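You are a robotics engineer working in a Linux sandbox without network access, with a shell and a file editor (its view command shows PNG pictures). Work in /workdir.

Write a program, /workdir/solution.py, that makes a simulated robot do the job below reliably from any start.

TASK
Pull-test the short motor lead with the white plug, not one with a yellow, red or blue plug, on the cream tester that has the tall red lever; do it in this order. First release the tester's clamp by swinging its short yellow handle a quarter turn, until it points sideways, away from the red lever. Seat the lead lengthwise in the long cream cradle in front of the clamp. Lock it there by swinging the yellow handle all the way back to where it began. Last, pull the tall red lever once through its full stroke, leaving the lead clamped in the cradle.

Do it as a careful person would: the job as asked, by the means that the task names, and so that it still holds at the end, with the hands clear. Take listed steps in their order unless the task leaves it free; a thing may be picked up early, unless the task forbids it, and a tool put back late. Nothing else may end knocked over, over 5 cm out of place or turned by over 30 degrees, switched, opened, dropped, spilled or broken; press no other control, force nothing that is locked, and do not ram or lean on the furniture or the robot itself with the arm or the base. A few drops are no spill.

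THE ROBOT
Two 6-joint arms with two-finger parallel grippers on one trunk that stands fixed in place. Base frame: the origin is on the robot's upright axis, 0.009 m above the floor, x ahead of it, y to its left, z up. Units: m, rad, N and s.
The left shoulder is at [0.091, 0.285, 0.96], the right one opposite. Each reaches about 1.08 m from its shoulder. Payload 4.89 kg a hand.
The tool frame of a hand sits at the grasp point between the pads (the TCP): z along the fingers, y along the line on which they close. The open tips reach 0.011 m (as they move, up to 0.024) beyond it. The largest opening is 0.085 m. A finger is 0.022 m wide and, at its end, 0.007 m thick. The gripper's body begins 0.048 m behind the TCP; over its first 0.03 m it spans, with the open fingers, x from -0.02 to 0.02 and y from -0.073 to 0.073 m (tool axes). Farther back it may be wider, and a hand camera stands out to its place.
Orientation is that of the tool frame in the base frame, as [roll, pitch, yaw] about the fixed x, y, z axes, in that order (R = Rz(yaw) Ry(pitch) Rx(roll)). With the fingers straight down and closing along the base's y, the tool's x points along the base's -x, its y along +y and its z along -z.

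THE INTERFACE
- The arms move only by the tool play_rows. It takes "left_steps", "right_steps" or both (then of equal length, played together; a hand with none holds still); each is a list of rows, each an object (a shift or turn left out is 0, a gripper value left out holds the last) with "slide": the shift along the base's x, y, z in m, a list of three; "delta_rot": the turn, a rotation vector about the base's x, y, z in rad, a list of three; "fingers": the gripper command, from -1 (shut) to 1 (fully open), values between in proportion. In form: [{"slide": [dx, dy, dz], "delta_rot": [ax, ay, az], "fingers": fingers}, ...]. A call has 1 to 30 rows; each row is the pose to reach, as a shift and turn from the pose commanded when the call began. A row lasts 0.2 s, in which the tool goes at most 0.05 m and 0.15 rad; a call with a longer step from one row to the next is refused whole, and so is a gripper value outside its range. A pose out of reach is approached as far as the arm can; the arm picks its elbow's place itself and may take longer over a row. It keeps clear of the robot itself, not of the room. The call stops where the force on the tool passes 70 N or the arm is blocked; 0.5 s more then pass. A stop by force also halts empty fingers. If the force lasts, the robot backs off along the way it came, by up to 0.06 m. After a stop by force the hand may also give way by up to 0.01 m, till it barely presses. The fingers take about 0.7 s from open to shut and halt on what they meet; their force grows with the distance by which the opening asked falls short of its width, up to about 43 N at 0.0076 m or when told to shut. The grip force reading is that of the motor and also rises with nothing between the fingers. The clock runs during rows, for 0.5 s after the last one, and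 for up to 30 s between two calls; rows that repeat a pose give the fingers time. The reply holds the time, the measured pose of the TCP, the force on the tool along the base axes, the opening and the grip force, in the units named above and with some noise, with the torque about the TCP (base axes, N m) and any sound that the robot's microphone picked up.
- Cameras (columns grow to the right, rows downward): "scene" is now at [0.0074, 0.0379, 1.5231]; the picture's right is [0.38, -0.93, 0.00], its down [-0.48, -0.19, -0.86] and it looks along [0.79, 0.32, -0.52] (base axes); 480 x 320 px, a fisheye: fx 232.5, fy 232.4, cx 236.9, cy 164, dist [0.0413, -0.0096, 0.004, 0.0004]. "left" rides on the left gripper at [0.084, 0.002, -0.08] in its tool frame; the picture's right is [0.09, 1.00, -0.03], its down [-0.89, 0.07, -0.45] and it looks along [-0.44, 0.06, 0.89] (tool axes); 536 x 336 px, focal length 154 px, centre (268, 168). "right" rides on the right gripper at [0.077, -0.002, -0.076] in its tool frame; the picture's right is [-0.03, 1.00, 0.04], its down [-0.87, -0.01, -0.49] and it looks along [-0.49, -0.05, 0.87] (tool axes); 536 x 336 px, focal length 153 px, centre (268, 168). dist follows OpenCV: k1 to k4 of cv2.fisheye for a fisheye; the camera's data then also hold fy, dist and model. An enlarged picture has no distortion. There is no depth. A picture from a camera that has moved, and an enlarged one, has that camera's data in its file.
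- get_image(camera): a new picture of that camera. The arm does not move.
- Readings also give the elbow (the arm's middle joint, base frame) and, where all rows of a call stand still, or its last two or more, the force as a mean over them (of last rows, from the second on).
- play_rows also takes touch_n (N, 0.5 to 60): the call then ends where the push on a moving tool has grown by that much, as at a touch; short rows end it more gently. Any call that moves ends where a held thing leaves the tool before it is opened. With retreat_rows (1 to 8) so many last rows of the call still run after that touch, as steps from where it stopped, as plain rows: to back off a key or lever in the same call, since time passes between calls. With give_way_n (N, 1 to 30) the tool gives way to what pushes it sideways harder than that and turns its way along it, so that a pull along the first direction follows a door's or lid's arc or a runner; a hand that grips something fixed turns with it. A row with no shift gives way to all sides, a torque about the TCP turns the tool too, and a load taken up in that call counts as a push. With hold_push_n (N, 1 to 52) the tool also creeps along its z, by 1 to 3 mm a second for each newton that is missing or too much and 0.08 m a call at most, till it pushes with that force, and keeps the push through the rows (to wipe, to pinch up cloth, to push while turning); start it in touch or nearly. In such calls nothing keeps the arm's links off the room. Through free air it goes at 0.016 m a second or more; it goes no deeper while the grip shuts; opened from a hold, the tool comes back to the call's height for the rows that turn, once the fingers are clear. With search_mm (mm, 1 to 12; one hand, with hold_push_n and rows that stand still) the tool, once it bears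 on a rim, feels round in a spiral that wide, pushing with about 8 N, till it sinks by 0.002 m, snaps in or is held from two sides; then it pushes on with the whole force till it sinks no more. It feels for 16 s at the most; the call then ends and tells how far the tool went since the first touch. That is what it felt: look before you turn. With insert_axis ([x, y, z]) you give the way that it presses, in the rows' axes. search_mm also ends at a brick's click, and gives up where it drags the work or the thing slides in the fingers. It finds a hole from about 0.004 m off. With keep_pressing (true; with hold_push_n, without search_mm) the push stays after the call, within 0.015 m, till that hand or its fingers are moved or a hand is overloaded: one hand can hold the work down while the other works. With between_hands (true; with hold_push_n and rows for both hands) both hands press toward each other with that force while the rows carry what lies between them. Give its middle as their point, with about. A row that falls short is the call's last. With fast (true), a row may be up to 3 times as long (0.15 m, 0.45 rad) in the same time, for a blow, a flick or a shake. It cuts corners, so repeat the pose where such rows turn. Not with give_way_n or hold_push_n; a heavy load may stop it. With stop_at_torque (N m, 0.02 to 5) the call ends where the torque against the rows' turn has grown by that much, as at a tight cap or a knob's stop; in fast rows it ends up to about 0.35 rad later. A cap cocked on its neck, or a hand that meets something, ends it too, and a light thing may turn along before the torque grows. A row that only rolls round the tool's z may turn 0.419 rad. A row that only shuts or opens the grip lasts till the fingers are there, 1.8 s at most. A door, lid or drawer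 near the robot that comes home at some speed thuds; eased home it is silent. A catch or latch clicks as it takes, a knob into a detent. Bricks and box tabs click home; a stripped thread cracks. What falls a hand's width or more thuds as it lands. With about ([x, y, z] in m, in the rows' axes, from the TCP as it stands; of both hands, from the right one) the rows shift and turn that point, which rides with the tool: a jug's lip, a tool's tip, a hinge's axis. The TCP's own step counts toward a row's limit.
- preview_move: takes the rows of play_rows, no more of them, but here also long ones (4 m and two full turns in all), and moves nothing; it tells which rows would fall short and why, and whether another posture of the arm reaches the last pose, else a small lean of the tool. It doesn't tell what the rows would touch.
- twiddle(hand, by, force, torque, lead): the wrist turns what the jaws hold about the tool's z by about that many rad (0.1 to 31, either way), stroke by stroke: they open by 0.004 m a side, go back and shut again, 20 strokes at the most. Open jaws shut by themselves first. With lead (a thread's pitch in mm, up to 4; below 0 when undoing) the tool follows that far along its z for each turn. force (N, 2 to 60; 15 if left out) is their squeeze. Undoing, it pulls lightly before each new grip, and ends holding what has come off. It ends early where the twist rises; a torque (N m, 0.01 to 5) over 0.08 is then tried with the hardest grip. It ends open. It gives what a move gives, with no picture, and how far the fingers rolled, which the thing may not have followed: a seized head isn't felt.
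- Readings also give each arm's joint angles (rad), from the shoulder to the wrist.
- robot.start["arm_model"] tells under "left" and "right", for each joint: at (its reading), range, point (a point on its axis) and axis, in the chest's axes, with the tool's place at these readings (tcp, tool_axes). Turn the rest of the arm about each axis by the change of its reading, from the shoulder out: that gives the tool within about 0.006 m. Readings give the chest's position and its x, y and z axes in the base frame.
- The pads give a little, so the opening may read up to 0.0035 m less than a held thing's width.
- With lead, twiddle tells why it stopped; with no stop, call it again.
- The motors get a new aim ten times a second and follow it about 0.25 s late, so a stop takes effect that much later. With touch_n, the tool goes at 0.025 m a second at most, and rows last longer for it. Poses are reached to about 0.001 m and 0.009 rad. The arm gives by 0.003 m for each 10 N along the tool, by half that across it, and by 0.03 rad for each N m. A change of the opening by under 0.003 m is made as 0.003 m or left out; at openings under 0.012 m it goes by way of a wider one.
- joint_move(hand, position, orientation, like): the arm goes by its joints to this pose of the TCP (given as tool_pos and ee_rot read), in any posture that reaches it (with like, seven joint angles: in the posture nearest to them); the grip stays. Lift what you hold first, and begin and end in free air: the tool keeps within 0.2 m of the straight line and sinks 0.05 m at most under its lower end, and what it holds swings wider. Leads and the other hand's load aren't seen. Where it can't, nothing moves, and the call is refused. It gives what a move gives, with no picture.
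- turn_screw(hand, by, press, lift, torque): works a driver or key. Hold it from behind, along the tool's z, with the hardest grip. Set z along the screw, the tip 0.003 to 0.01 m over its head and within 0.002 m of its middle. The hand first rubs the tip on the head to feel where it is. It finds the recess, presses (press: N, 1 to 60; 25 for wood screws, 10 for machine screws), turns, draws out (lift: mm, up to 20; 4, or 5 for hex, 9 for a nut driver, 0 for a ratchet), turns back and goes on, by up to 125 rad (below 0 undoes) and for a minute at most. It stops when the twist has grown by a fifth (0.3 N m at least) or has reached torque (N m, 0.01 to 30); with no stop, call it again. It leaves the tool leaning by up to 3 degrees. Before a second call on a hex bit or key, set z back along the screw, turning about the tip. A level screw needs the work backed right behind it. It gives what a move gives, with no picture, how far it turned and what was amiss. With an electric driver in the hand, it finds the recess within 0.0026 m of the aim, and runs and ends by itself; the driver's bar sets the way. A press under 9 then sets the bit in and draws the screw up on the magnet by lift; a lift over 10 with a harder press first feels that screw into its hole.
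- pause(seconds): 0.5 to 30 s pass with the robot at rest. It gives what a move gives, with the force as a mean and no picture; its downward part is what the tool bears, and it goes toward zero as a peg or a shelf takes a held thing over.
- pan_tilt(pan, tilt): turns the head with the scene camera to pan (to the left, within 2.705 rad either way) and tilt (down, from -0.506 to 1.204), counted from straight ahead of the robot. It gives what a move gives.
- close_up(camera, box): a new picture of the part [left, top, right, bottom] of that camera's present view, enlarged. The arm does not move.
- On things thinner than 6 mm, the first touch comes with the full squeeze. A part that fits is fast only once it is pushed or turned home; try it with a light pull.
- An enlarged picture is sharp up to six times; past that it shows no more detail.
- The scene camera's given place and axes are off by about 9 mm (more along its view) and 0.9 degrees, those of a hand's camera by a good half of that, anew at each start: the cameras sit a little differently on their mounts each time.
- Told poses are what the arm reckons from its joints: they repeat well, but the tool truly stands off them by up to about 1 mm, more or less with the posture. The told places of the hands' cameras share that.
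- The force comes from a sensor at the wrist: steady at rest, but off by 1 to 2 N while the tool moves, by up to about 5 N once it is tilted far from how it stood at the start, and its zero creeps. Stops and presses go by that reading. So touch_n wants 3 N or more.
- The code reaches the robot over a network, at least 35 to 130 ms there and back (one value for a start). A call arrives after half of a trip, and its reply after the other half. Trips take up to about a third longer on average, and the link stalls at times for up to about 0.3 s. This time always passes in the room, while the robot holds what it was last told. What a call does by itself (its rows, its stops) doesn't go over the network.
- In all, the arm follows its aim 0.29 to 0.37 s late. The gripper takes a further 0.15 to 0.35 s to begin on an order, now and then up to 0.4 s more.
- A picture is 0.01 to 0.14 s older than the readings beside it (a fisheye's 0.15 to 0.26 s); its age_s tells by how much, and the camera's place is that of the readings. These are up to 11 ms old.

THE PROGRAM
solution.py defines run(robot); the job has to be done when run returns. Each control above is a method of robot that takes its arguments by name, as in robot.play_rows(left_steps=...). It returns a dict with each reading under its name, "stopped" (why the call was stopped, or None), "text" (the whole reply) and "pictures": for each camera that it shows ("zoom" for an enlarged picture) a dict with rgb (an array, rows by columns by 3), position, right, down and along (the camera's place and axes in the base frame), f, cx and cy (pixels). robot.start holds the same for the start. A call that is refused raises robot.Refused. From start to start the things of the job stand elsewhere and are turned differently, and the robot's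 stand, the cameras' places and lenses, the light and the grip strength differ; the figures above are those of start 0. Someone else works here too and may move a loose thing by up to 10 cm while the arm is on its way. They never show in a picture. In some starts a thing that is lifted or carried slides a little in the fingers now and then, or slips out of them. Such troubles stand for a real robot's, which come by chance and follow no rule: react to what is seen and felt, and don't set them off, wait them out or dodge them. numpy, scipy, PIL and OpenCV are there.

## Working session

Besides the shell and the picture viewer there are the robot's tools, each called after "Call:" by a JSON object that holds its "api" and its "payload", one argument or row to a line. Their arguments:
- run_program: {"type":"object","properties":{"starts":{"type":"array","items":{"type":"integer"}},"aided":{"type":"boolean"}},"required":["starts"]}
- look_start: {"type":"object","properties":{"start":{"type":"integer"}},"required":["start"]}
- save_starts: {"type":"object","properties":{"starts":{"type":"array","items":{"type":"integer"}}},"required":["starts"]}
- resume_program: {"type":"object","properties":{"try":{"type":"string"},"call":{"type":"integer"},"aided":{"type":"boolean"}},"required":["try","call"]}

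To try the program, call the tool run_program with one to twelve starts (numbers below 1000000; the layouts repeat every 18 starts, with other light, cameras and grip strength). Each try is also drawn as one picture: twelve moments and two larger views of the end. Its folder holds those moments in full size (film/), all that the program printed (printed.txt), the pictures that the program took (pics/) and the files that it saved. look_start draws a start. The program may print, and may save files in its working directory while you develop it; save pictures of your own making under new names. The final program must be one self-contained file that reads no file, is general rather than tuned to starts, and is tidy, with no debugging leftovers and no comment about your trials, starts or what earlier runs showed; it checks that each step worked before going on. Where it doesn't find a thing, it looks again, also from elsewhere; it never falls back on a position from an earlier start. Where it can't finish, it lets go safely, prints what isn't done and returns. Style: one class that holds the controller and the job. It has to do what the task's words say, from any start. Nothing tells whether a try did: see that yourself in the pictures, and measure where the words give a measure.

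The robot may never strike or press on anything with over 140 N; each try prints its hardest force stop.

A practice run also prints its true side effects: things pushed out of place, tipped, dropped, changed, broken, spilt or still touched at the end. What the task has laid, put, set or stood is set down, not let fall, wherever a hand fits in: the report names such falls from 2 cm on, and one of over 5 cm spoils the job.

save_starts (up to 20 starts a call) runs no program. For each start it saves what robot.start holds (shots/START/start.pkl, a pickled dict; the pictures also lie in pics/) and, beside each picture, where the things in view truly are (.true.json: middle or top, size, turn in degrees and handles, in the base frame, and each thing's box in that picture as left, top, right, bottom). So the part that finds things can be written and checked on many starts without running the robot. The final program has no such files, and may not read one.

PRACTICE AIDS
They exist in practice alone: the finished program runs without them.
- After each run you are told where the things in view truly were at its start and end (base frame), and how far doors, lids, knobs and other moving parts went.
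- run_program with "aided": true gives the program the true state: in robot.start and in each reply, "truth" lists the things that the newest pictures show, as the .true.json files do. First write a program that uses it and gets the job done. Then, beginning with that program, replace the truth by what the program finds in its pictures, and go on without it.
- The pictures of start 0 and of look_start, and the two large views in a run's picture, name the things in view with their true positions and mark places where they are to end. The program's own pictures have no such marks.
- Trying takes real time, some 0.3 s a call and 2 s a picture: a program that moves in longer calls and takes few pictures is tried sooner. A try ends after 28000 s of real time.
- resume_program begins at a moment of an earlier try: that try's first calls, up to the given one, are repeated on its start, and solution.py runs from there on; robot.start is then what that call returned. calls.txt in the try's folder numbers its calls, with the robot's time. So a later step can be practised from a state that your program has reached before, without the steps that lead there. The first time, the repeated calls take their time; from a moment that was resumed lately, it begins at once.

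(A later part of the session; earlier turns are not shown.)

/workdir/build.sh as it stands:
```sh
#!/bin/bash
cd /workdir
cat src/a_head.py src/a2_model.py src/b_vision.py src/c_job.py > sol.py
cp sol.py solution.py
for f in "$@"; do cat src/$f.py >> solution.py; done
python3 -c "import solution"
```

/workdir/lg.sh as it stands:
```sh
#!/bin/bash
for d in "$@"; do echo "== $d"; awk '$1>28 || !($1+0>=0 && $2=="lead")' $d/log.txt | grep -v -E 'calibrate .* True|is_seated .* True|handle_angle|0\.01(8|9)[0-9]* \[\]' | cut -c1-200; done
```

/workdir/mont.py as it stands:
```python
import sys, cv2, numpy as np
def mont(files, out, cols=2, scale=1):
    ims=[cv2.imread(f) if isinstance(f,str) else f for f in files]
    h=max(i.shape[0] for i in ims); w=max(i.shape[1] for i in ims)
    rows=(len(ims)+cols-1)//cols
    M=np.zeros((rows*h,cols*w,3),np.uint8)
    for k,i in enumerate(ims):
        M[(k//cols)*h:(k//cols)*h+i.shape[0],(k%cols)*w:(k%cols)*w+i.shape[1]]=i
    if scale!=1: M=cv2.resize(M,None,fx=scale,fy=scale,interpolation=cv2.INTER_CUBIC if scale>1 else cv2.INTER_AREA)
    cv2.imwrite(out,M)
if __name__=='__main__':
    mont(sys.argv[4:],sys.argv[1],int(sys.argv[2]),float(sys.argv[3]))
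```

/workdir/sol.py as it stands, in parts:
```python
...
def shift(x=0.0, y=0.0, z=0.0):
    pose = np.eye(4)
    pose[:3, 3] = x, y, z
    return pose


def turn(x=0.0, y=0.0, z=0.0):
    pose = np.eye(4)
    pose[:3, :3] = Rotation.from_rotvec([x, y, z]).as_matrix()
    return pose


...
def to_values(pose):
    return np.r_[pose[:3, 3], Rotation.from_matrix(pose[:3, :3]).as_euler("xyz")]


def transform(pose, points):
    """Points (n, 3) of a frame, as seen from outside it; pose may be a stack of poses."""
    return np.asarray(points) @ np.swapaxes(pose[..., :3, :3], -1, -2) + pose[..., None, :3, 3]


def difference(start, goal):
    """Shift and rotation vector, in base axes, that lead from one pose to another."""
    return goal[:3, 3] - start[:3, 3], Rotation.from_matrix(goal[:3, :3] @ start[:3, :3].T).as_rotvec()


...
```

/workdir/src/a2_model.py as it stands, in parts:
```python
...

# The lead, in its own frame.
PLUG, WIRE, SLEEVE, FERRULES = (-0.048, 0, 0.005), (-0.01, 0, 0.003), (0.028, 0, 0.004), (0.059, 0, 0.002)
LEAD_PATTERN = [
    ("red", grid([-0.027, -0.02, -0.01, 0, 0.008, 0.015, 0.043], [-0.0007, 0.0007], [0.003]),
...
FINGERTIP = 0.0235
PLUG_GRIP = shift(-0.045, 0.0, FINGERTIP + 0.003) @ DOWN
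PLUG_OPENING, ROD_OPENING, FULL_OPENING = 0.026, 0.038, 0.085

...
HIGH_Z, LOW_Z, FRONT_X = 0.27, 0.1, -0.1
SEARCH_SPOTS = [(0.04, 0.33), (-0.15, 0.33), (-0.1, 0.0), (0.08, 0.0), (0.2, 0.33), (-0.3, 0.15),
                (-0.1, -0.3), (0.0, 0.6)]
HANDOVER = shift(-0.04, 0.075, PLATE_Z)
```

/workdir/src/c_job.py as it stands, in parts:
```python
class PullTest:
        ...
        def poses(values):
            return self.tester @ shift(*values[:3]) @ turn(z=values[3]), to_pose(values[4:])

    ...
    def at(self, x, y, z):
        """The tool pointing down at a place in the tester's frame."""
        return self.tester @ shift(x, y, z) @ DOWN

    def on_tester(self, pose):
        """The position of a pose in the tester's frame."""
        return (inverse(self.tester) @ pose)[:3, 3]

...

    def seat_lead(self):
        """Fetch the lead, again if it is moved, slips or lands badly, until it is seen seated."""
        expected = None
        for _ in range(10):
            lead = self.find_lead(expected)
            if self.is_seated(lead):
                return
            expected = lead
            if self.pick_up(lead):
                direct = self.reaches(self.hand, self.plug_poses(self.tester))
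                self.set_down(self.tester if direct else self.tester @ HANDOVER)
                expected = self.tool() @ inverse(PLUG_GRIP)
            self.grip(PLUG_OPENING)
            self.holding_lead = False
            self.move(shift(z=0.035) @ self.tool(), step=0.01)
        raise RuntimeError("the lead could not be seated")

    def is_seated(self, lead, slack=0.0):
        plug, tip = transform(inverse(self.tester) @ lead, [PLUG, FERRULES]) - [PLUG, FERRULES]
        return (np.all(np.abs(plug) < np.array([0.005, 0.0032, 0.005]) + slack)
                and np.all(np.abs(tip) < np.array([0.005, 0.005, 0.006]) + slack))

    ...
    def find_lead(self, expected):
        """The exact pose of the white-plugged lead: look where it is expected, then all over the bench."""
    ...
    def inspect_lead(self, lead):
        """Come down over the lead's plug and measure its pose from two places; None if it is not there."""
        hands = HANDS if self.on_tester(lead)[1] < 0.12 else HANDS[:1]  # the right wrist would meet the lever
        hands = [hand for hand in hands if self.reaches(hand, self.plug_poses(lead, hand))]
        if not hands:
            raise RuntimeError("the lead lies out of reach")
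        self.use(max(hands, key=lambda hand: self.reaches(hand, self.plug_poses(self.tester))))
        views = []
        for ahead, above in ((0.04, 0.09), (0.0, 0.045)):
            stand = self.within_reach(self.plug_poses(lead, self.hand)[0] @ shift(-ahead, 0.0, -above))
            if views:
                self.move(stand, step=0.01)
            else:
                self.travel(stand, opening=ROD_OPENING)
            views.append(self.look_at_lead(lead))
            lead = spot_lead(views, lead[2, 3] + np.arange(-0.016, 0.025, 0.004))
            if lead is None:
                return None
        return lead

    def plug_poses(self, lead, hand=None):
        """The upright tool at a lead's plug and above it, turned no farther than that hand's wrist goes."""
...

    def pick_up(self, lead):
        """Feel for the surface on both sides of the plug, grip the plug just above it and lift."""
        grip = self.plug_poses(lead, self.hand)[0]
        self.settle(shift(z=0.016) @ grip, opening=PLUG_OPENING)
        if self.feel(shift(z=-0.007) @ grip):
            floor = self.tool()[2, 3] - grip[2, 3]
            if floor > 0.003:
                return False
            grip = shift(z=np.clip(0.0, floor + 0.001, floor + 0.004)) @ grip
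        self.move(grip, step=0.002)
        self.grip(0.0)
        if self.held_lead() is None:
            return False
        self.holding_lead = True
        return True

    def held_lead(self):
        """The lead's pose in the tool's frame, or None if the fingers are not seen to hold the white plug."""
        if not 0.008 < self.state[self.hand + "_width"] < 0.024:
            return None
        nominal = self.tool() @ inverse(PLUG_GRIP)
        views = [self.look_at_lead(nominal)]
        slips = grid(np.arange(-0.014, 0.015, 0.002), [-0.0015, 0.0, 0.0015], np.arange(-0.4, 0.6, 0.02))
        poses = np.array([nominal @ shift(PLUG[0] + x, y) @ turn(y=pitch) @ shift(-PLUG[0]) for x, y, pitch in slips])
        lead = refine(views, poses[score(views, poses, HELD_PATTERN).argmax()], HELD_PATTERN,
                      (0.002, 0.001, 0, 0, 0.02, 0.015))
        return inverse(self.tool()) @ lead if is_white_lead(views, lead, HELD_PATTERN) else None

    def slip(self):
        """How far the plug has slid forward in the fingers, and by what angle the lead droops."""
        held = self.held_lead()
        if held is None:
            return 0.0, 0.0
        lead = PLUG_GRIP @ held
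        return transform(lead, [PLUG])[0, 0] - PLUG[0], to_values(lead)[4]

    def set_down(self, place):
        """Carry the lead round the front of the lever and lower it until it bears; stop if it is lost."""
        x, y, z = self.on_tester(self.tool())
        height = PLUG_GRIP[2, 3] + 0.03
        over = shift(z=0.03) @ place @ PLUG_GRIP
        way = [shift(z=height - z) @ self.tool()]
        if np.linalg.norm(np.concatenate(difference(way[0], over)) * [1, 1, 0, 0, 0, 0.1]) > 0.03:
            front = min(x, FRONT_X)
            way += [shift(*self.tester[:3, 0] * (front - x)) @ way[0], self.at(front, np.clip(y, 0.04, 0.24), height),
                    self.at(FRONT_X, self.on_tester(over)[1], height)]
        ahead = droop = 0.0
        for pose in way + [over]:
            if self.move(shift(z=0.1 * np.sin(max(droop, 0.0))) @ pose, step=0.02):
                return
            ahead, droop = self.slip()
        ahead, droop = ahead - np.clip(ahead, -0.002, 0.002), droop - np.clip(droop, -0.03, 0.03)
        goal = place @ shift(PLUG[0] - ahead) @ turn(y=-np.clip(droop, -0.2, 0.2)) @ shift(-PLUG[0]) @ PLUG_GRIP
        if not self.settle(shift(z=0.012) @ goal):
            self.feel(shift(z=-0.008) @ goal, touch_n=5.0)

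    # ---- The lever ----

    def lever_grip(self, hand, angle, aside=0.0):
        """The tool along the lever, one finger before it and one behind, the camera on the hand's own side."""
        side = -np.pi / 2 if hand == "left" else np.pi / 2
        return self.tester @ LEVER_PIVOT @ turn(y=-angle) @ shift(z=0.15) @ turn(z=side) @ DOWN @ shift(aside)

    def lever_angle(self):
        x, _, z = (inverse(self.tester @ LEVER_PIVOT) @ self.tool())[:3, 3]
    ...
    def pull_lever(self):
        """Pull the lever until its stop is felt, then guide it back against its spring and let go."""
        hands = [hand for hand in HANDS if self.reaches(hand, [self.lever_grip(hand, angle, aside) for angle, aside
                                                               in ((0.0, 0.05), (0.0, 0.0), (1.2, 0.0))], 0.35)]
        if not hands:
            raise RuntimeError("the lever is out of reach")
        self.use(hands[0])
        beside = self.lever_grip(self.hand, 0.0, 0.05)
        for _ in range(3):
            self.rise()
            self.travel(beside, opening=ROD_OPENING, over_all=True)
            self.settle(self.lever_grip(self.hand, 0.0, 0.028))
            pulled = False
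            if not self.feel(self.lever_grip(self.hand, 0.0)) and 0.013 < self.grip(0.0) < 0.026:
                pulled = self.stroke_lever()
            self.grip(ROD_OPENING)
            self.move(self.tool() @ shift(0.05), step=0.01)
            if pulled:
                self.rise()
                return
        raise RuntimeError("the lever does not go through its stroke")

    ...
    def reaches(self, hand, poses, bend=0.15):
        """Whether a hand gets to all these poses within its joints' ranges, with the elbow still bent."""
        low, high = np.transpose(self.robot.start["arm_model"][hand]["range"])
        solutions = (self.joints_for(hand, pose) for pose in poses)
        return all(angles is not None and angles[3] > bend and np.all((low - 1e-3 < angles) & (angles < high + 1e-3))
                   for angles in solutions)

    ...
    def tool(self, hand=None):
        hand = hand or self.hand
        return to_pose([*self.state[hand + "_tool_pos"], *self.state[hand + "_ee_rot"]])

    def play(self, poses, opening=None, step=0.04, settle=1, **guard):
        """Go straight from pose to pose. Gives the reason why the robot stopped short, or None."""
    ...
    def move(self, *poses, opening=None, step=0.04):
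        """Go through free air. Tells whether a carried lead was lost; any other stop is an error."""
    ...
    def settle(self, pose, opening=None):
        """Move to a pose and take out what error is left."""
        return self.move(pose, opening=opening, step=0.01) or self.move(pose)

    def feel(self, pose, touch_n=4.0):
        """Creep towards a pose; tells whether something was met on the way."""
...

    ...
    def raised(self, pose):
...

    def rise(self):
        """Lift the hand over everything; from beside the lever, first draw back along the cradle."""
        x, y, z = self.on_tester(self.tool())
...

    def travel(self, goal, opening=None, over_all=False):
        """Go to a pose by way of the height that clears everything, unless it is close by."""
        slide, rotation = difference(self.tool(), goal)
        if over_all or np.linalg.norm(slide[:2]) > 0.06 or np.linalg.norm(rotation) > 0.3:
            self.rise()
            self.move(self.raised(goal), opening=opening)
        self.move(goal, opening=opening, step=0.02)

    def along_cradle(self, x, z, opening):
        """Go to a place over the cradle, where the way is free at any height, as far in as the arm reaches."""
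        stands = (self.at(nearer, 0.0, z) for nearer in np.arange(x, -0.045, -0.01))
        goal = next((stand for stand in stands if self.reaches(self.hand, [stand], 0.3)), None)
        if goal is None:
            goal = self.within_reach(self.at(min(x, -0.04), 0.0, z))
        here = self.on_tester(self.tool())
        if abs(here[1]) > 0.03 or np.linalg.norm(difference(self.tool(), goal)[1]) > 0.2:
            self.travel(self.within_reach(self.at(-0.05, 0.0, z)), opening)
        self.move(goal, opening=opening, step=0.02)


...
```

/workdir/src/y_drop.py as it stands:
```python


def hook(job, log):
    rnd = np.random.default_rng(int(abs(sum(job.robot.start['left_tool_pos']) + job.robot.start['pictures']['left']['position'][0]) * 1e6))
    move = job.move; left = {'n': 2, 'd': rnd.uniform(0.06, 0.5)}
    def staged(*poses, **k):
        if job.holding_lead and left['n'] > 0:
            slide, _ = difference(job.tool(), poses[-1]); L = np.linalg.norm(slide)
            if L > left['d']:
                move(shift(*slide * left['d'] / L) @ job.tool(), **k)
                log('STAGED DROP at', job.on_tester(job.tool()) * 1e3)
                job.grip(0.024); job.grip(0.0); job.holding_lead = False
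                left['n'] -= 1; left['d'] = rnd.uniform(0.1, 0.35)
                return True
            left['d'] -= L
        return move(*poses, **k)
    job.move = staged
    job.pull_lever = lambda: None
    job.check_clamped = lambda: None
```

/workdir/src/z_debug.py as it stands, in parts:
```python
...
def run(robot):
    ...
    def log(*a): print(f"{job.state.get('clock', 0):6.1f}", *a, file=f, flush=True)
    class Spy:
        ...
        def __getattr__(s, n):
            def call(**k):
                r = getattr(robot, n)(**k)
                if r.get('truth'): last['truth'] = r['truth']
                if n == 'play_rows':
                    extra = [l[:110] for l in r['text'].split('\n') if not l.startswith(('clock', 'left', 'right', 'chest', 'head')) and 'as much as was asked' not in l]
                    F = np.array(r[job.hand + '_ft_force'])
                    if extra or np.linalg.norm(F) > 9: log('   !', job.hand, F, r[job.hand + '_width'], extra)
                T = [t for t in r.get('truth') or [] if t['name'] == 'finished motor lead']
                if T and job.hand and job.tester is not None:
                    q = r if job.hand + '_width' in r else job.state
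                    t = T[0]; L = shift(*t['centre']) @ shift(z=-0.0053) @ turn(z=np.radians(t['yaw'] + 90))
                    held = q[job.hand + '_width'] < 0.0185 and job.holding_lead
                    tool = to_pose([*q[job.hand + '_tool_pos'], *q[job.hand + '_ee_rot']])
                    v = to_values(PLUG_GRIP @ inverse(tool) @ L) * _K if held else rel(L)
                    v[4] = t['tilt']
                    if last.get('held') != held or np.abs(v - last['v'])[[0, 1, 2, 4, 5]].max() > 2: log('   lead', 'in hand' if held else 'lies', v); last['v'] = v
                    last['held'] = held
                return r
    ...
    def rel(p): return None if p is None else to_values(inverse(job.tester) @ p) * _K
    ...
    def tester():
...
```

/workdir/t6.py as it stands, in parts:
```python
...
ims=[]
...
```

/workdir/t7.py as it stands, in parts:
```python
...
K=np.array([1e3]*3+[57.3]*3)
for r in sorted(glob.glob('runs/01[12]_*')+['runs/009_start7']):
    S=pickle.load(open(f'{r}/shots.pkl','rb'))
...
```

```bash
cd /workdir && python3 - <<'E'
p='src/c_job.py'; s=open(p).read()

a=s.index("    def seat_lead(self):"); b=s.index("    def is_seated(")
s=s[:a]+'''    def seat_lead(self):
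        """Fetch the lead, again if it is moved, slips or lands badly, until it is seen seated."""
        expected, misses = None, 0
        for _ in range(10):
            lead = self.find_lead(expected)
            if self.is_seated(lead):
                return
            if self.pick_up(lead, GRIP_OFFSETS[misses % len(GRIP_OFFSETS)]):
                direct = self.reaches(self.hand, self.plug_poses(self.tester))
                self.set_down(self.tester if direct else self.tester @ HANDOVER)
                expected, misses = self.tool() @ inverse(PLUG_GRIP), 0
            else:
                expected, misses = lead, misses + 1
            self.grip(PLUG_OPENING)
            self.holding_lead = False
            self.move(shift(z=0.035) @ self.tool(), step=0.01)
        raise RuntimeError("the lead could not be seated")

'''+s[b:]

s=s.replace('''            if views:
                self.move(stand, step=0.01)
            else:
                self.travel(stand, opening=ROD_OPENING)
            views.append''','''            if not views:
                self.come_over(stand, ROD_OPENING)
            if self.play([stand], ROD_OPENING, step=0.005, settle=2, touch_n=6.0):
                self.move(shift(z=0.02) @ self.tool(), step=0.01)
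            views.append''')

a=s.index("    def pick_up(self"); b=s.index("    def held_lead(self):")
s=s[:a]+'''    def pick_up(self, lead, offset):
        """Feel for the surface on both sides of the plug and grip the plug just above it; tell if it is held."""
        grip = self.plug_poses(lead, self.hand)[0] @ shift(*offset)
        self.settle(shift(z=0.04) @ grip, opening=PLUG_OPENING)
        self.feel(shift(z=-0.008) @ grip)
        floor = self.tool()[2, 3] - grip[2, 3]
        if floor > 0.002:
            return False
        self.move(shift(z=floor + 0.002) @ grip, step=0.002)
        self.grip(0.0)
        self.holding_lead = self.held_lead() is not None
        return self.holding_lead

'''+s[b:]

a=s.index("    def set_down(self"); b=s.index("    # ---- The lever ----")
s=s[:a]+'''    def way_to(self, place):
        """Poses that take the lead round the front of the lever to above a place, low enough to spare it a fall."""
        def height(y):
            return PLUG_GRIP[2, 3] + np.interp(y, CARRY_Y, CARRY_Z)

        x, y, z = self.on_tester(self.tool())
        over = shift(z=CARRY_Z[0]) @ place @ PLUG_GRIP
        slide, rotation = difference(self.tool(), over)
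        swing = LEAD_LENGTH * min(np.linalg.norm(rotation), 1.0)
        level = max(z + 0.02, height(y - swing))
        way = [shift(z=level - z) @ self.tool()]
        if np.linalg.norm(slide[:2]) + swing > 0.04:
            front = min(x, FRONT_X)
            way += [shift(*self.tester[:3, 0] * (front - x)) @ way[0], self.at(front, y, level)]
            way += [self.at(FRONT_X, mark, height(mark)) for mark in CARRY_Y[::-1] if self.on_tester(over)[1] < mark < y]
        return way + [over]

    def set_down(self, place):
        """Carry the lead to a place, watching how it hangs, and lower it until it bears; stop if it is lost."""
        way = self.way_to(place)
        ahead = droop = 0.0
        for start, end in zip(way[:1] + way, way):
            lift = shift(z=LEAD_LENGTH * np.sin(max(droop, 0.0)))
            if self.move(lift @ start, lift @ end, step=0.02):
                return
            ahead, droop = self.slip()
        goal = place @ shift(PLUG[0] - ahead) @ turn(y=-np.clip(droop, -0.2, 0.2)) @ shift(-PLUG[0]) @ PLUG_GRIP
        if not self.settle(shift(z=0.012 + LEAD_LENGTH * np.sin(max(droop - 0.2, 0.0))) @ goal):
            self.feel(shift(z=-0.008) @ goal, touch_n=5.0 if droop < 0.2 else 10.0)

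'''+s[b:]

a=s.index("    def slip(self):"); b=s.index("    def way_to(")
s=s[:a]+'''    def slip(self):
        """How far the plug has slid forward in the fingers and the lead droops, beyond what a picture may err."""
        held = self.held_lead()
        lead = np.eye(4) if held is None else PLUG_GRIP @ held
        seen = np.array([transform(lead, [PLUG])[0, 0] - PLUG[0], to_values(lead)[4]])
        return np.where(np.abs(seen) > [0.003, 0.04], seen, 0.0)

'''+s[b:]

a=s.index("    def travel(self"); b=s.index("    def along_cradle(")
s=s[:a]+'''    def come_over(self, goal, opening=None):
        """Unless a pose is close by, go above it at the height that clears everything."""
        slide, rotation = difference(self.tool(), goal)
        if np.linalg.norm(slide[:2]) > 0.06 or np.linalg.norm(rotation) > 0.3 or slide[2] < -0.08:
            self.rise()
            self.move(self.raised(goal), opening=opening)

    def travel(self, goal, opening=None):
        self.come_over(goal, opening)
        self.move(goal, opening=opening, step=0.02)

'''+s[b:]
s=s.replace("self.travel(beside, opening=ROD_OPENING, over_all=True)","self.travel(beside, opening=ROD_OPENING)")
open(p,'w').write(s)

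p='src/a2_model.py'; s=open(p).read()
s=s.replace("# The lead, in its own frame.\n","# The lead, in its own frame.\nLEAD_LENGTH = 0.118\n")
s=s.replace("PLUG_OPENING, ROD_OPENING","GRIP_OFFSETS = [(0.0, 0.0), (0.006, 0.003), (-0.006, -0.003), (0.006, -0.003), (-0.006, 0.003)]\nPLUG_OPENING, ROD_OPENING")
s=s.replace("SEARCH_SPOTS =","CARRY_Y, CARRY_Z = (0.045, 0.07, 0.19, 0.24), (0.023, 0.0, 0.0, -0.025)\nSEARCH_SPOTS =")
open(p,'w').write(s)
p='src/z_debug.py'; s=open(p).read()
s=s.replace("'chest', 'head'))","'chest', 'head', 'stops so far'))")
s=s.replace("v = to_values(PLUG_GRIP @ inverse(tool) @ L) * _K if held else rel(L)","v = to_values(PLUG_GRIP @ inverse(tool) @ L) * _K if held else rel(L)")
s=s.replace("held = q[job.hand + '_width'] < 0.0185 and","held = 0.005 < q[job.hand + '_width'] < 0.021 and")
open(p,'w').write(s)
E
cat > src/y_misc.py <<'E'


def hook(job, log):
    """Staged troubles, one kind a layout."""
    seat = job.seat_lead
    def staged():
        y = job.tester[1, 3]
        if y < -0.2:      # the left hand may not go to the cradle
            log('STAGED handover'); reaches = job.reaches
            job.reaches = lambda hand, poses, bend=0.15: False if hand == 'left' and np.linalg.norm(poses[0] - job.tester @ PLUG_GRIP) < 0.03 else reaches(hand, poses, bend)
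        else:             # the lead is taken with a leaning tool, so that it droops when the tool is upright
            lean = 0.4 if y > 0 else 0.15; log('STAGED droop', lean); pick = job.pick_up
            def leaning(lead, offset):
                job.pick_up = pick
                up = job.plug_poses(lead, job.hand)[0] @ shift(0.0 if y > 0 else -0.006)
                g = up @ shift(z=FINGERTIP) @ turn(y=-lean) @ shift(z=-FINGERTIP)
                job.move(shift(z=0.04) @ g, opening=PLUG_OPENING); job.feel(shift(z=-0.004) @ g); job.move(shift(z=0.001) @ job.tool()); job.grip(0.0)
                job.holding_lead = True
                job.move(shift(z=0.06) @ job.tool(), step=0.01); job.move(shift(z=0.06) @ up, step=0.01)
                return True
            job.pick_up = leaning
        job.seat_lead = seat
        seat()
    job.seat_lead = staged
E
./build.sh z_debug y_misc
```

```text
(no output)
```

Call:
{"api": "run_program", "payload": {
  "starts": [7,5,6],
  "aided": true
}}

```text
start 7: the program ran to its end; ended at 307 s after 152 calls; force stops 0; side effects: none; picture: runs/015_start7/film.png
truly, at the start (base frame, m): pull tester clamp middle [0.849, -0.219, 0.879], turned to 90.0 degrees (shut 0.0, open 90.0); finished motor lead middle [0.815, 0.128, 0.792], turned -79.0 degrees; pull tester cradle top [0.714, -0.229, 0.848], turned -86.0 degrees; pull tester lever middle [0.775, -0.119, 0.959], turned to -0.0 degrees (shut 0.0, open 60.0); shaft tube middle [0.633, -0.43, 0.879], turned 55.0 degrees; pull tester zero button middle [0.615, -0.354, 0.835], slid to -0.0 (shut 0.0, open 0.004); shim tube middle [0.713, -0.358, 0.879], turned -45.0 degrees; pull tester power switch middle [0.608, -0.26, 0.842], turned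 to 0.0 degrees (shut 0.0, open 90.0); crimped motor lead middle [0.601, 0.074, 0.792], turned -89.0 degrees; crimped motor lead middle [0.604, 0.028, 0.792], turned -86.0 degrees; sleeved lead tray middle [0.601, 0.097, 0.79], turned -88.0 degrees; crimped motor lead middle [0.6, 0.164, 0.792], turned -89.0 degrees; pull tester jaw middle [0.775, -0.224, 0.856], turned to 92.0 degrees (shut 0.0, open 94.0); sleeve heater heat dial middle [0.559, 0.373, 0.842], turned to 0.0 degrees (shut 0.0, open 100.0)
truly, at the end (base frame, m): pull tester clamp middle [0.849, -0.219, 0.879], turned to 89.4 degrees (shut 0.0, open 90.0); finished motor lead middle [0.713, -0.229, 0.853], turned -86.0 degrees; pull tester cradle top [0.714, -0.229, 0.848], turned -86.0 degrees; pull tester lever middle [0.775, -0.119, 0.959], turned to -0.0 degrees (shut 0.0, open 60.0); shim tube middle [0.713, -0.358, 0.879], turned -45.0 degrees; pull tester power switch middle [0.608, -0.26, 0.842], turned to 0.0 degrees (shut 0.0, open 90.0); pull tester jaw middle [0.775, -0.224, 0.856], turned to 91.4 degrees (shut 0.0, open 94.0); shaft tube middle [0.633, -0.43, 0.879], turned 55.0 degrees; pull tester zero button middle [0.615, -0.354, 0.835], slid to -0.0 (shut 0.0, open 0.004); sleeve heater nozzle middle [0.706, 0.533, 1.033], slid to 0.0 (shut 0.0, open 0.08); crimped motor lead middle [0.604, 0.028, 0.792], turned -86.0 degrees; finished motor lead middle [0.833, 0.032, 0.792], turned -81.0 degrees
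truly, parts that move: pull tester clamp turns from 0 (shut) to 90 (open) degrees: 90 at the start, -0 to 90 on the way, 89.4 at the end; pull tester lever turns from 0 (shut) to 60 (open) degrees: -0 at the start, -0 to 60 on the way, -0 at the end; pull tester zero button slides from 0 (shut) to 4 (open) mm: -0 at the start, -0 to -0 on the way, -0 at the end; pull tester power switch turns from 0 (shut) to 90 (open) degrees: 0 at the start, 0 to 0 on the way, 0 at the end; pull tester jaw turns from 0 (shut) to 94 (open) degrees: 92 at the start, -0 to 92 on the way, 91.4 at the end; sleeve heater heat dial turns from 0 (shut) to 100 (open) degrees: 0 at the start, 0 to 0 on the way, 0 at the end; sleeve heater nozzle slides from 0 (shut) to 80 (open) mm: 0 at the start, 0 to 0 on the way, 0 at the end; sleeve heater power switch turns from 0 (shut) to 90 (open) degrees: 0 at the start, 0 to 0 on the way, 0 at the end
Done: the lead with the white plug is pull-tested and stays clamped in the cradle.

start 5: the program ran to its end; ended at 214 s after 108 calls; force stops 0; side effects: none; picture: runs/015_start5/film.png
truly, at the start (base frame, m): pull tester clamp middle [0.784, 0.115, 0.885], turned to 90.0 degrees (shut 0.0, open 90.0); finished motor lead middle [0.776, 0.471, 0.798], turned -78.0 degrees; pull tester cradle top [0.649, 0.113, 0.854], turned -89.0 degrees; pull tester lever middle [0.717, 0.219, 0.965], turned to -0.0 degrees (shut 0.0, open 60.0); crimped motor lead middle [0.585, 0.423, 0.798], turned -93.0 degrees; crimped motor lead middle [0.585, 0.377, 0.798], turned -90.0 degrees; sleeved lead tray middle [0.586, 0.446, 0.796], turned -93.0 degrees; crimped motor lead middle [0.591, 0.513, 0.798], turned -93.0 degrees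; finished motor lead middle [0.786, 0.424, 0.798], turned -83.0 degrees; finished motor lead middle [0.791, 0.377, 0.798], turned -84.0 degrees; finished motor lead middle [0.783, 0.513, 0.798], turned -84.0 degrees; crimped lead tray middle [0.787, 0.447, 0.796], turned -86.0 degrees; pull tester zero button middle [0.543, -0.006, 0.841], slid to -0.0 (shut 0.0, open 0.004); sleeve heater heat dial middle [0.53, 0.723, 0.848], turned to 0.0 degrees (shut 0.0, open 100.0); pull tester power switch middle [0.541, 0.089, 0.848], turned to 0.0 degrees (shut 0.0, open 90.0); pull tester jaw middle [0.71, 0.114, 0.862], turned to 92.0 degrees (shut 0.0, open 94.0)
truly, at the end (base frame, m): pull tester clamp middle [0.784, 0.115, 0.885], turned to 89.3 degrees (shut 0.0, open 90.0); finished motor lead middle [0.647, 0.112, 0.859], turned -89.0 degrees; pull tester cradle top [0.649, 0.113, 0.854], turned -89.0 degrees; pull tester lever middle [0.717, 0.219, 0.965], turned to -0.0 degrees (shut 0.0, open 60.0); pull tester power switch middle [0.541, 0.089, 0.848], turned to 0.0 degrees (shut 0.0, open 90.0); pull tester jaw middle [0.71, 0.114, 0.862], turned to 91.3 degrees (shut 0.0, open 94.0); pull tester zero button middle [0.543, -0.006, 0.841], slid to -0.0 (shut 0.0, open 0.004); crimped motor lead middle [0.585, 0.377, 0.798], turned -90.0 degrees; circlip tube middle [0.912, 0.178, 0.84], turned -151.0 degrees
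truly, parts that move: pull tester clamp turns from 0 (shut) to 90 (open) degrees: 90 at the start, -0 to 90 on the way, 89.3 at the end; pull tester lever turns from 0 (shut) to 60 (open) degrees: -0 at the start, -0 to 60 on the way, -0 at the end; pull tester zero button slides from 0 (shut) to 4 (open) mm: -0 at the start, -0 to -0 on the way, -0 at the end; sleeve heater heat dial turns from 0 (shut) to 100 (open) degrees: 0 at the start, 0 to 0 on the way, 0 at the end; pull tester power switch turns from 0 (shut) to 90 (open) degrees: 0 at the start, 0 to 0 on the way, 0 at the end; pull tester jaw turns from 0 (shut) to 94 (open) degrees: 92 at the start, -0 to 92 on the way, 91.3 at the end; sleeve heater nozzle slides from 0 (shut) to 80 (open) mm: 0 at the start, 0 to 0 on the way, 0 at the end; sleeve heater power switch turns from 0 (shut) to 90 (open) degrees: 0 at the start, 0 to 0 on the way, 0 at the end
Done: the lead with the white plug is pull-tested and stays clamped in the cradle.

start 6: the program ran to its end; ended at 249 s after 128 calls; force stops 0; side effects: none; picture: runs/015_start6/film.png
truly, at the start (base frame, m): pull tester clamp middle [0.687, -0.145, 0.87], turned to 90.0 degrees (shut 0.0, open 90.0); finished motor lead middle [0.584, 0.19, 0.784], turned -96.0 degrees; pull tester cradle top [0.552, -0.136, 0.839], turned -94.0 degrees; pull tester lever middle [0.628, -0.036, 0.95], turned to -0.0 degrees (shut 0.0, open 60.0); finished motor lead middle [0.567, 0.144, 0.784], turned -93.0 degrees; finished motor lead middle [0.564, 0.097, 0.784], turned -94.0 degrees; crimped lead tray middle [0.571, 0.166, 0.781], turned -96.0 degrees; finished motor lead middle [0.579, 0.232, 0.784], turned -94.0 degrees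; pull tester zero button middle [0.437, -0.246, 0.827], slid to -0.0 (shut 0.0, open 0.004); pull tester jaw middle [0.613, -0.14, 0.847], turned to 92.0 degrees (shut 0.0, open 94.0); shaft tube middle [0.768, 0.212, 0.825], turned -4.0 degrees; sleeved lead tray middle [0.365, 0.187, 0.781], turned -89.0 degrees; crimped motor lead middle [0.368, 0.118, 0.784], turned -86.0 degrees; crimped motor lead middle [0.365, 0.164, 0.784], turned -89.0 degrees; pull tester power switch middle [0.443, -0.152, 0.833], turned to 0.0 degrees (shut 0.0, open 90.0); crimped motor lead middle [0.365, 0.254, 0.784], turned -89.0 degrees
truly, at the end (base frame, m): pull tester clamp middle [0.687, -0.145, 0.87], turned to 89.4 degrees (shut 0.0, open 90.0); finished motor lead middle [0.553, -0.137, 0.845], turned -94.0 degrees; pull tester cradle top [0.552, -0.136, 0.839], turned -94.0 degrees; pull tester lever middle [0.628, -0.036, 0.95], turned to -0.0 degrees (shut 0.0, open 60.0); pull tester power switch middle [0.443, -0.152, 0.833], turned to 0.0 degrees (shut 0.0, open 90.0); pull tester jaw middle [0.613, -0.14, 0.847], turned to 91.3 degrees (shut 0.0, open 94.0); pull tester zero button middle [0.437, -0.246, 0.827], slid to -0.0 (shut 0.0, open 0.004); finished motor lead middle [0.564, 0.097, 0.784], turned -94.0 degrees; finished motor lead middle [0.567, 0.144, 0.784], turned -93.0 degrees; crimped motor lead middle [0.368, 0.118, 0.784], turned -86.0 degrees
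truly, parts that move: pull tester clamp turns from 0 (shut) to 90 (open) degrees: 90 at the start, -0 to 90 on the way, 89.4 at the end; pull tester lever turns from 0 (shut) to 60 (open) degrees: -0 at the start, -0 to 60 on the way, -0 at the end; pull tester zero button slides from 0 (shut) to 4 (open) mm: -0 at the start, -0 to -0 on the way, -0 at the end; pull tester jaw turns from 0 (shut) to 94 (open) degrees: 92 at the start, -0 to 92 on the way, 91.3 at the end; pull tester power switch turns from 0 (shut) to 90 (open) degrees: 0 at the start, 0 to 0 on the way, 0 at the end; sleeve heater heat dial turns from 0 (shut) to 100 (open) degrees: 0 at the start, 0 to 0 on the way, 0 at the end; sleeve heater fan turns from 0 (shut) to 360 (open) degrees: 0 at the start, 0 to 0 on the way, 0 at the end; sleeve heater nozzle slides from 0 (shut) to 80 (open) mm: 0 at the start, 0 to 0 on the way, 0 at the end
Done: the lead with the white plug is pull-tested and stays clamped in the cradle.
```

```bash
cd /workdir && ./lg.sh runs/015_* | cut -c1-150 | sed 's/  */ /g' | head -90
```

```text
== runs/015_start5
 52.2 STAGED droop 0.4
 77.7 inspect_lead left #10 [132.9 355.8 -61.5 0. -0.4 11.1] true [132. 356.7 -62.6 0. 0. 11.1] tilt 0
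 84.6 feel left True short [ 0. -0. -5.2] at [ 79.7 345.4 -36. ]
 88.1 lead in hand [ -6.2 -0.1 -19.7 -0.1 0. -0.2]
 90.6 lead in hand [ -4.2 0.1 -19.9 -0.1 23. -0.2]
 94.2 slip left #11 0.0 mm 22.3 deg
 98.0 slip left #12 0.0 mm 22.6 deg
 99.8 slip left #13 0.0 mm 22.5 deg
 102.4 slip left #14 0.0 mm 22.5 deg
 104.4 slip left #15 0.0 mm 22.5 deg
 107.0 slip left #16 0.0 mm 22.6 deg
 108.8 slip left #17 0.0 mm 22.6 deg
 111.0 slip left #18 0.0 mm 22.7 deg
 111.0 lead in hand [ -5.1 -0. -19.4 -0.1 11. -0.1]
 117.0 feel left True short [ -0. 0.4 -26.8] at [-50.3 -0.4 45.4]
 117.0 lead lies [-2.7 -0.2 -1.6 0. 0. 0.1]
 128.1 inspect_lead left #21 [-1.8 -0.8 -0.1 -0. -0.6 -0.4] true [-2.7 -0.2 -1.6 0. 0. 0.1] tilt 0
 183.7 ! left [-2.3 -1.1 4. ] 0.0187 ['heard: thud']
 192.4 stroke_lever left True [0.2, 55.0, 57.4, 58.8, 60.3, 60.6]
== runs/015_start6
 52.3 STAGED droop 0.15
 78.8 inspect_lead left #10 [ 8.2 328.3 -60.3 0. 0.6 -1.7] true [ 9.3 327.5 -61.1 0. 0. -2. ] tilt 0
 88.9 lead in hand [-6. -0.4 -5.2 -0.4 0. -0.2]
 91.2 lead in hand [-5.6 0.2 -5.8 0.1 9. -0.3]
 94.5 slip left #11 0.0 mm 8.1 deg
 96.8 slip left #12 0.0 mm 7.8 deg
 98.4 slip left #13 0.0 mm 7.9 deg
 101.1 slip left #14 0.0 mm 7.7 deg
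 103.2 slip left #15 0.0 mm 7.9 deg
 105.9 slip left #16 0.0 mm 8.1 deg
 107.8 slip left #17 0.0 mm 8.0 deg
 110.0 slip left #18 0.0 mm 7.9 deg
 110.0 lead in hand [-6.4 -0.4 -5.6 -0.3 1. -0.2]
 115.3 feel left True short [-0.1 0.5 -9. ] at [-48.6 -0.5 27.6]
 115.3 lead lies [-6. -0.4 -0.1 0. 0. -0. ]
 127.2 inspect_lead left #21 [-6.2 0.4 -0.4 0. -0.2 -0.5] true [-6. -0.4 -0.1 0. 0. -0. ] tilt 0
 127.2 is_seated left False [-6.2 0.4 -0.4 0. -0.2 -0.5] true [-6. -0.4 -0.1 0. 0. -0. ] tilt 0
 134.6 feel left True short [ 0.2 0.2 -8.2] at [-51.5 0.6 26.1]
 138.4 lead in hand [ 0.3 0.5 -1.9 0.4 0. 0.5]
 147.1 feel left True short [-0.3 0.7 -9.7] at [-44.6 -0.7 28.2]
 147.1 lead lies [ 1.1 -0.9 -0.1 0. 0. -0. ]
 159.2 inspect_lead left #27 [ 0.2 -0.1 -0.5 0. -0.3 -0.9] true [ 1.1 -0.9 -0.1 0. 0. -0. ] tilt 0
 217.4 ! left [-1.6 -0.9 0.3] 0.0189 ['heard: thud']
 226.4 stroke_lever left True [0.1, 55.0, 57.2, 58.7, 60.2, 60.3]
== runs/015_start7
 57.5 STAGED handover
 113.9 inspect_lead left #15 [128.2 348.1 -61. 0. -0.7 6.8] true [128.7 348.3 -62.9 0. 0. 6.6] tilt 0
 122.2 feel left True short [ 0.3 0.4 -4.2] at [ 83.1 342.4 -38.9]
 125.7 lead in hand [0.6 0.3 1.2 0.1 0. 0.3]
 146.4 feel left True short [ 0.3 0.3 -5.5] at [-85.3 74.7 4. ]
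 146.4 lead lies [-39.6 74.3 -21.9 0. 0. -0.4]
 174.9 inspect_lead right #25 [-40. 75.1 -20.1 -0. -0.3 0.8] true [-39.6 74.3 -21.9 0. 0. -0.4] tilt 0
 182.9 feel right True short [ 0.4 -0. -4.1] at [-85.5 74.5 2.3]
 186.6 lead in hand [ 0. -0.2 1.3 0. 0. -0.6]
 204.0 feel right True short [ 0.3 -0.8 -7.3] at [-45.3 0.9 25.8]
 204.0 lead lies [-0.2 0.1 -1.9 0. 0. -0.4]
 216.3 inspect_lead right #35 [ 0.6 0.5 -1.3 0. -0.8 0.3] true [-0.2 0.1 -1.9 0. 0. -0.4] tilt 0
 272.9 ! right [ 4.8 -1.2 2.1] 0.0189 ['heard: thud']
 283.6 stroke_lever right True [-0.0, 54.8, 57.5, 58.8, 60.3]
```

```bash
cd /workdir && sed -i "s#sorted(glob.glob('runs/01\[12\]_\*')+\['runs/009_start7'\])#sys.argv[1:]#" t7.py && python3 t7.py runs/015_start6 | sed -n '1p;4p;8p;9p;10p'; python3 t6.py 015_start6 >/dev/null; python3 mont.py tmp/m.png 2 1.0 tmp/h7.png tmp/h9.png
```

```text
015_start6 [-3.07  0.23 -6.61  0.04  8.06  0.3 ] [1.   0.92 1.   0.   0.   0.  ]
015_start6 [-3.23 -0.22 -6.87  0.01  7.7   0.07] [1.   0.92 1.   0.   0.   0.  ]
015_start6 [-2.88  0.   -6.92 -0.01  7.94 -0.04] [1.   0.92 1.   0.   0.   0.  ]
015_start6 [-2.39  1.22  0.   -0.   -0.3  -0.18] [0.99 1.   1.   0.   0.   0.  ]
015_start6 [-2.21  0.2   0.    0.   -0.36  0.24] [0.98 1.   1.   0.   0.   0.  ]
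```

View /workdir/tmp/m.png

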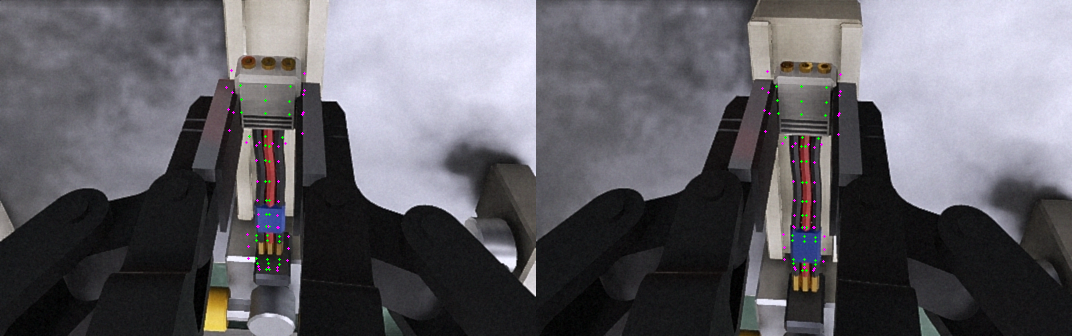

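```bash
cd /workdir && python3 - <<'E'
p='src/c_job.py'; s=open(p).read()
a=s.index("        goal = place @ shift(PLUG[0] - ahead)"); b=s.index("    # ---- The lever ----")
s=s[:a]+'''        for lean in (np.clip(droop, -0.2, 0.35), 0.0):
            goal = place @ shift(PLUG[0] - ahead) @ turn(y=-lean) @ shift(-PLUG[0]) @ PLUG_GRIP
            if self.reaches(self.hand, [goal]):
                break
        if not self.settle(shift(z=0.012 + LEAD_LENGTH * np.sin(max(droop - lean, 0.0))) @ goal):
            self.feel(shift(z=-0.008) @ goal, touch_n=5.0)

'''+s[b:]
open(p,'w').write(s)
E
sed -i "s/job.check_clamped = lambda: None/job.check_clamped = job.lock_lead = lambda: None/" src/y_drop.py
./build.sh z_debug y_drop
```

```text
(no output)
```

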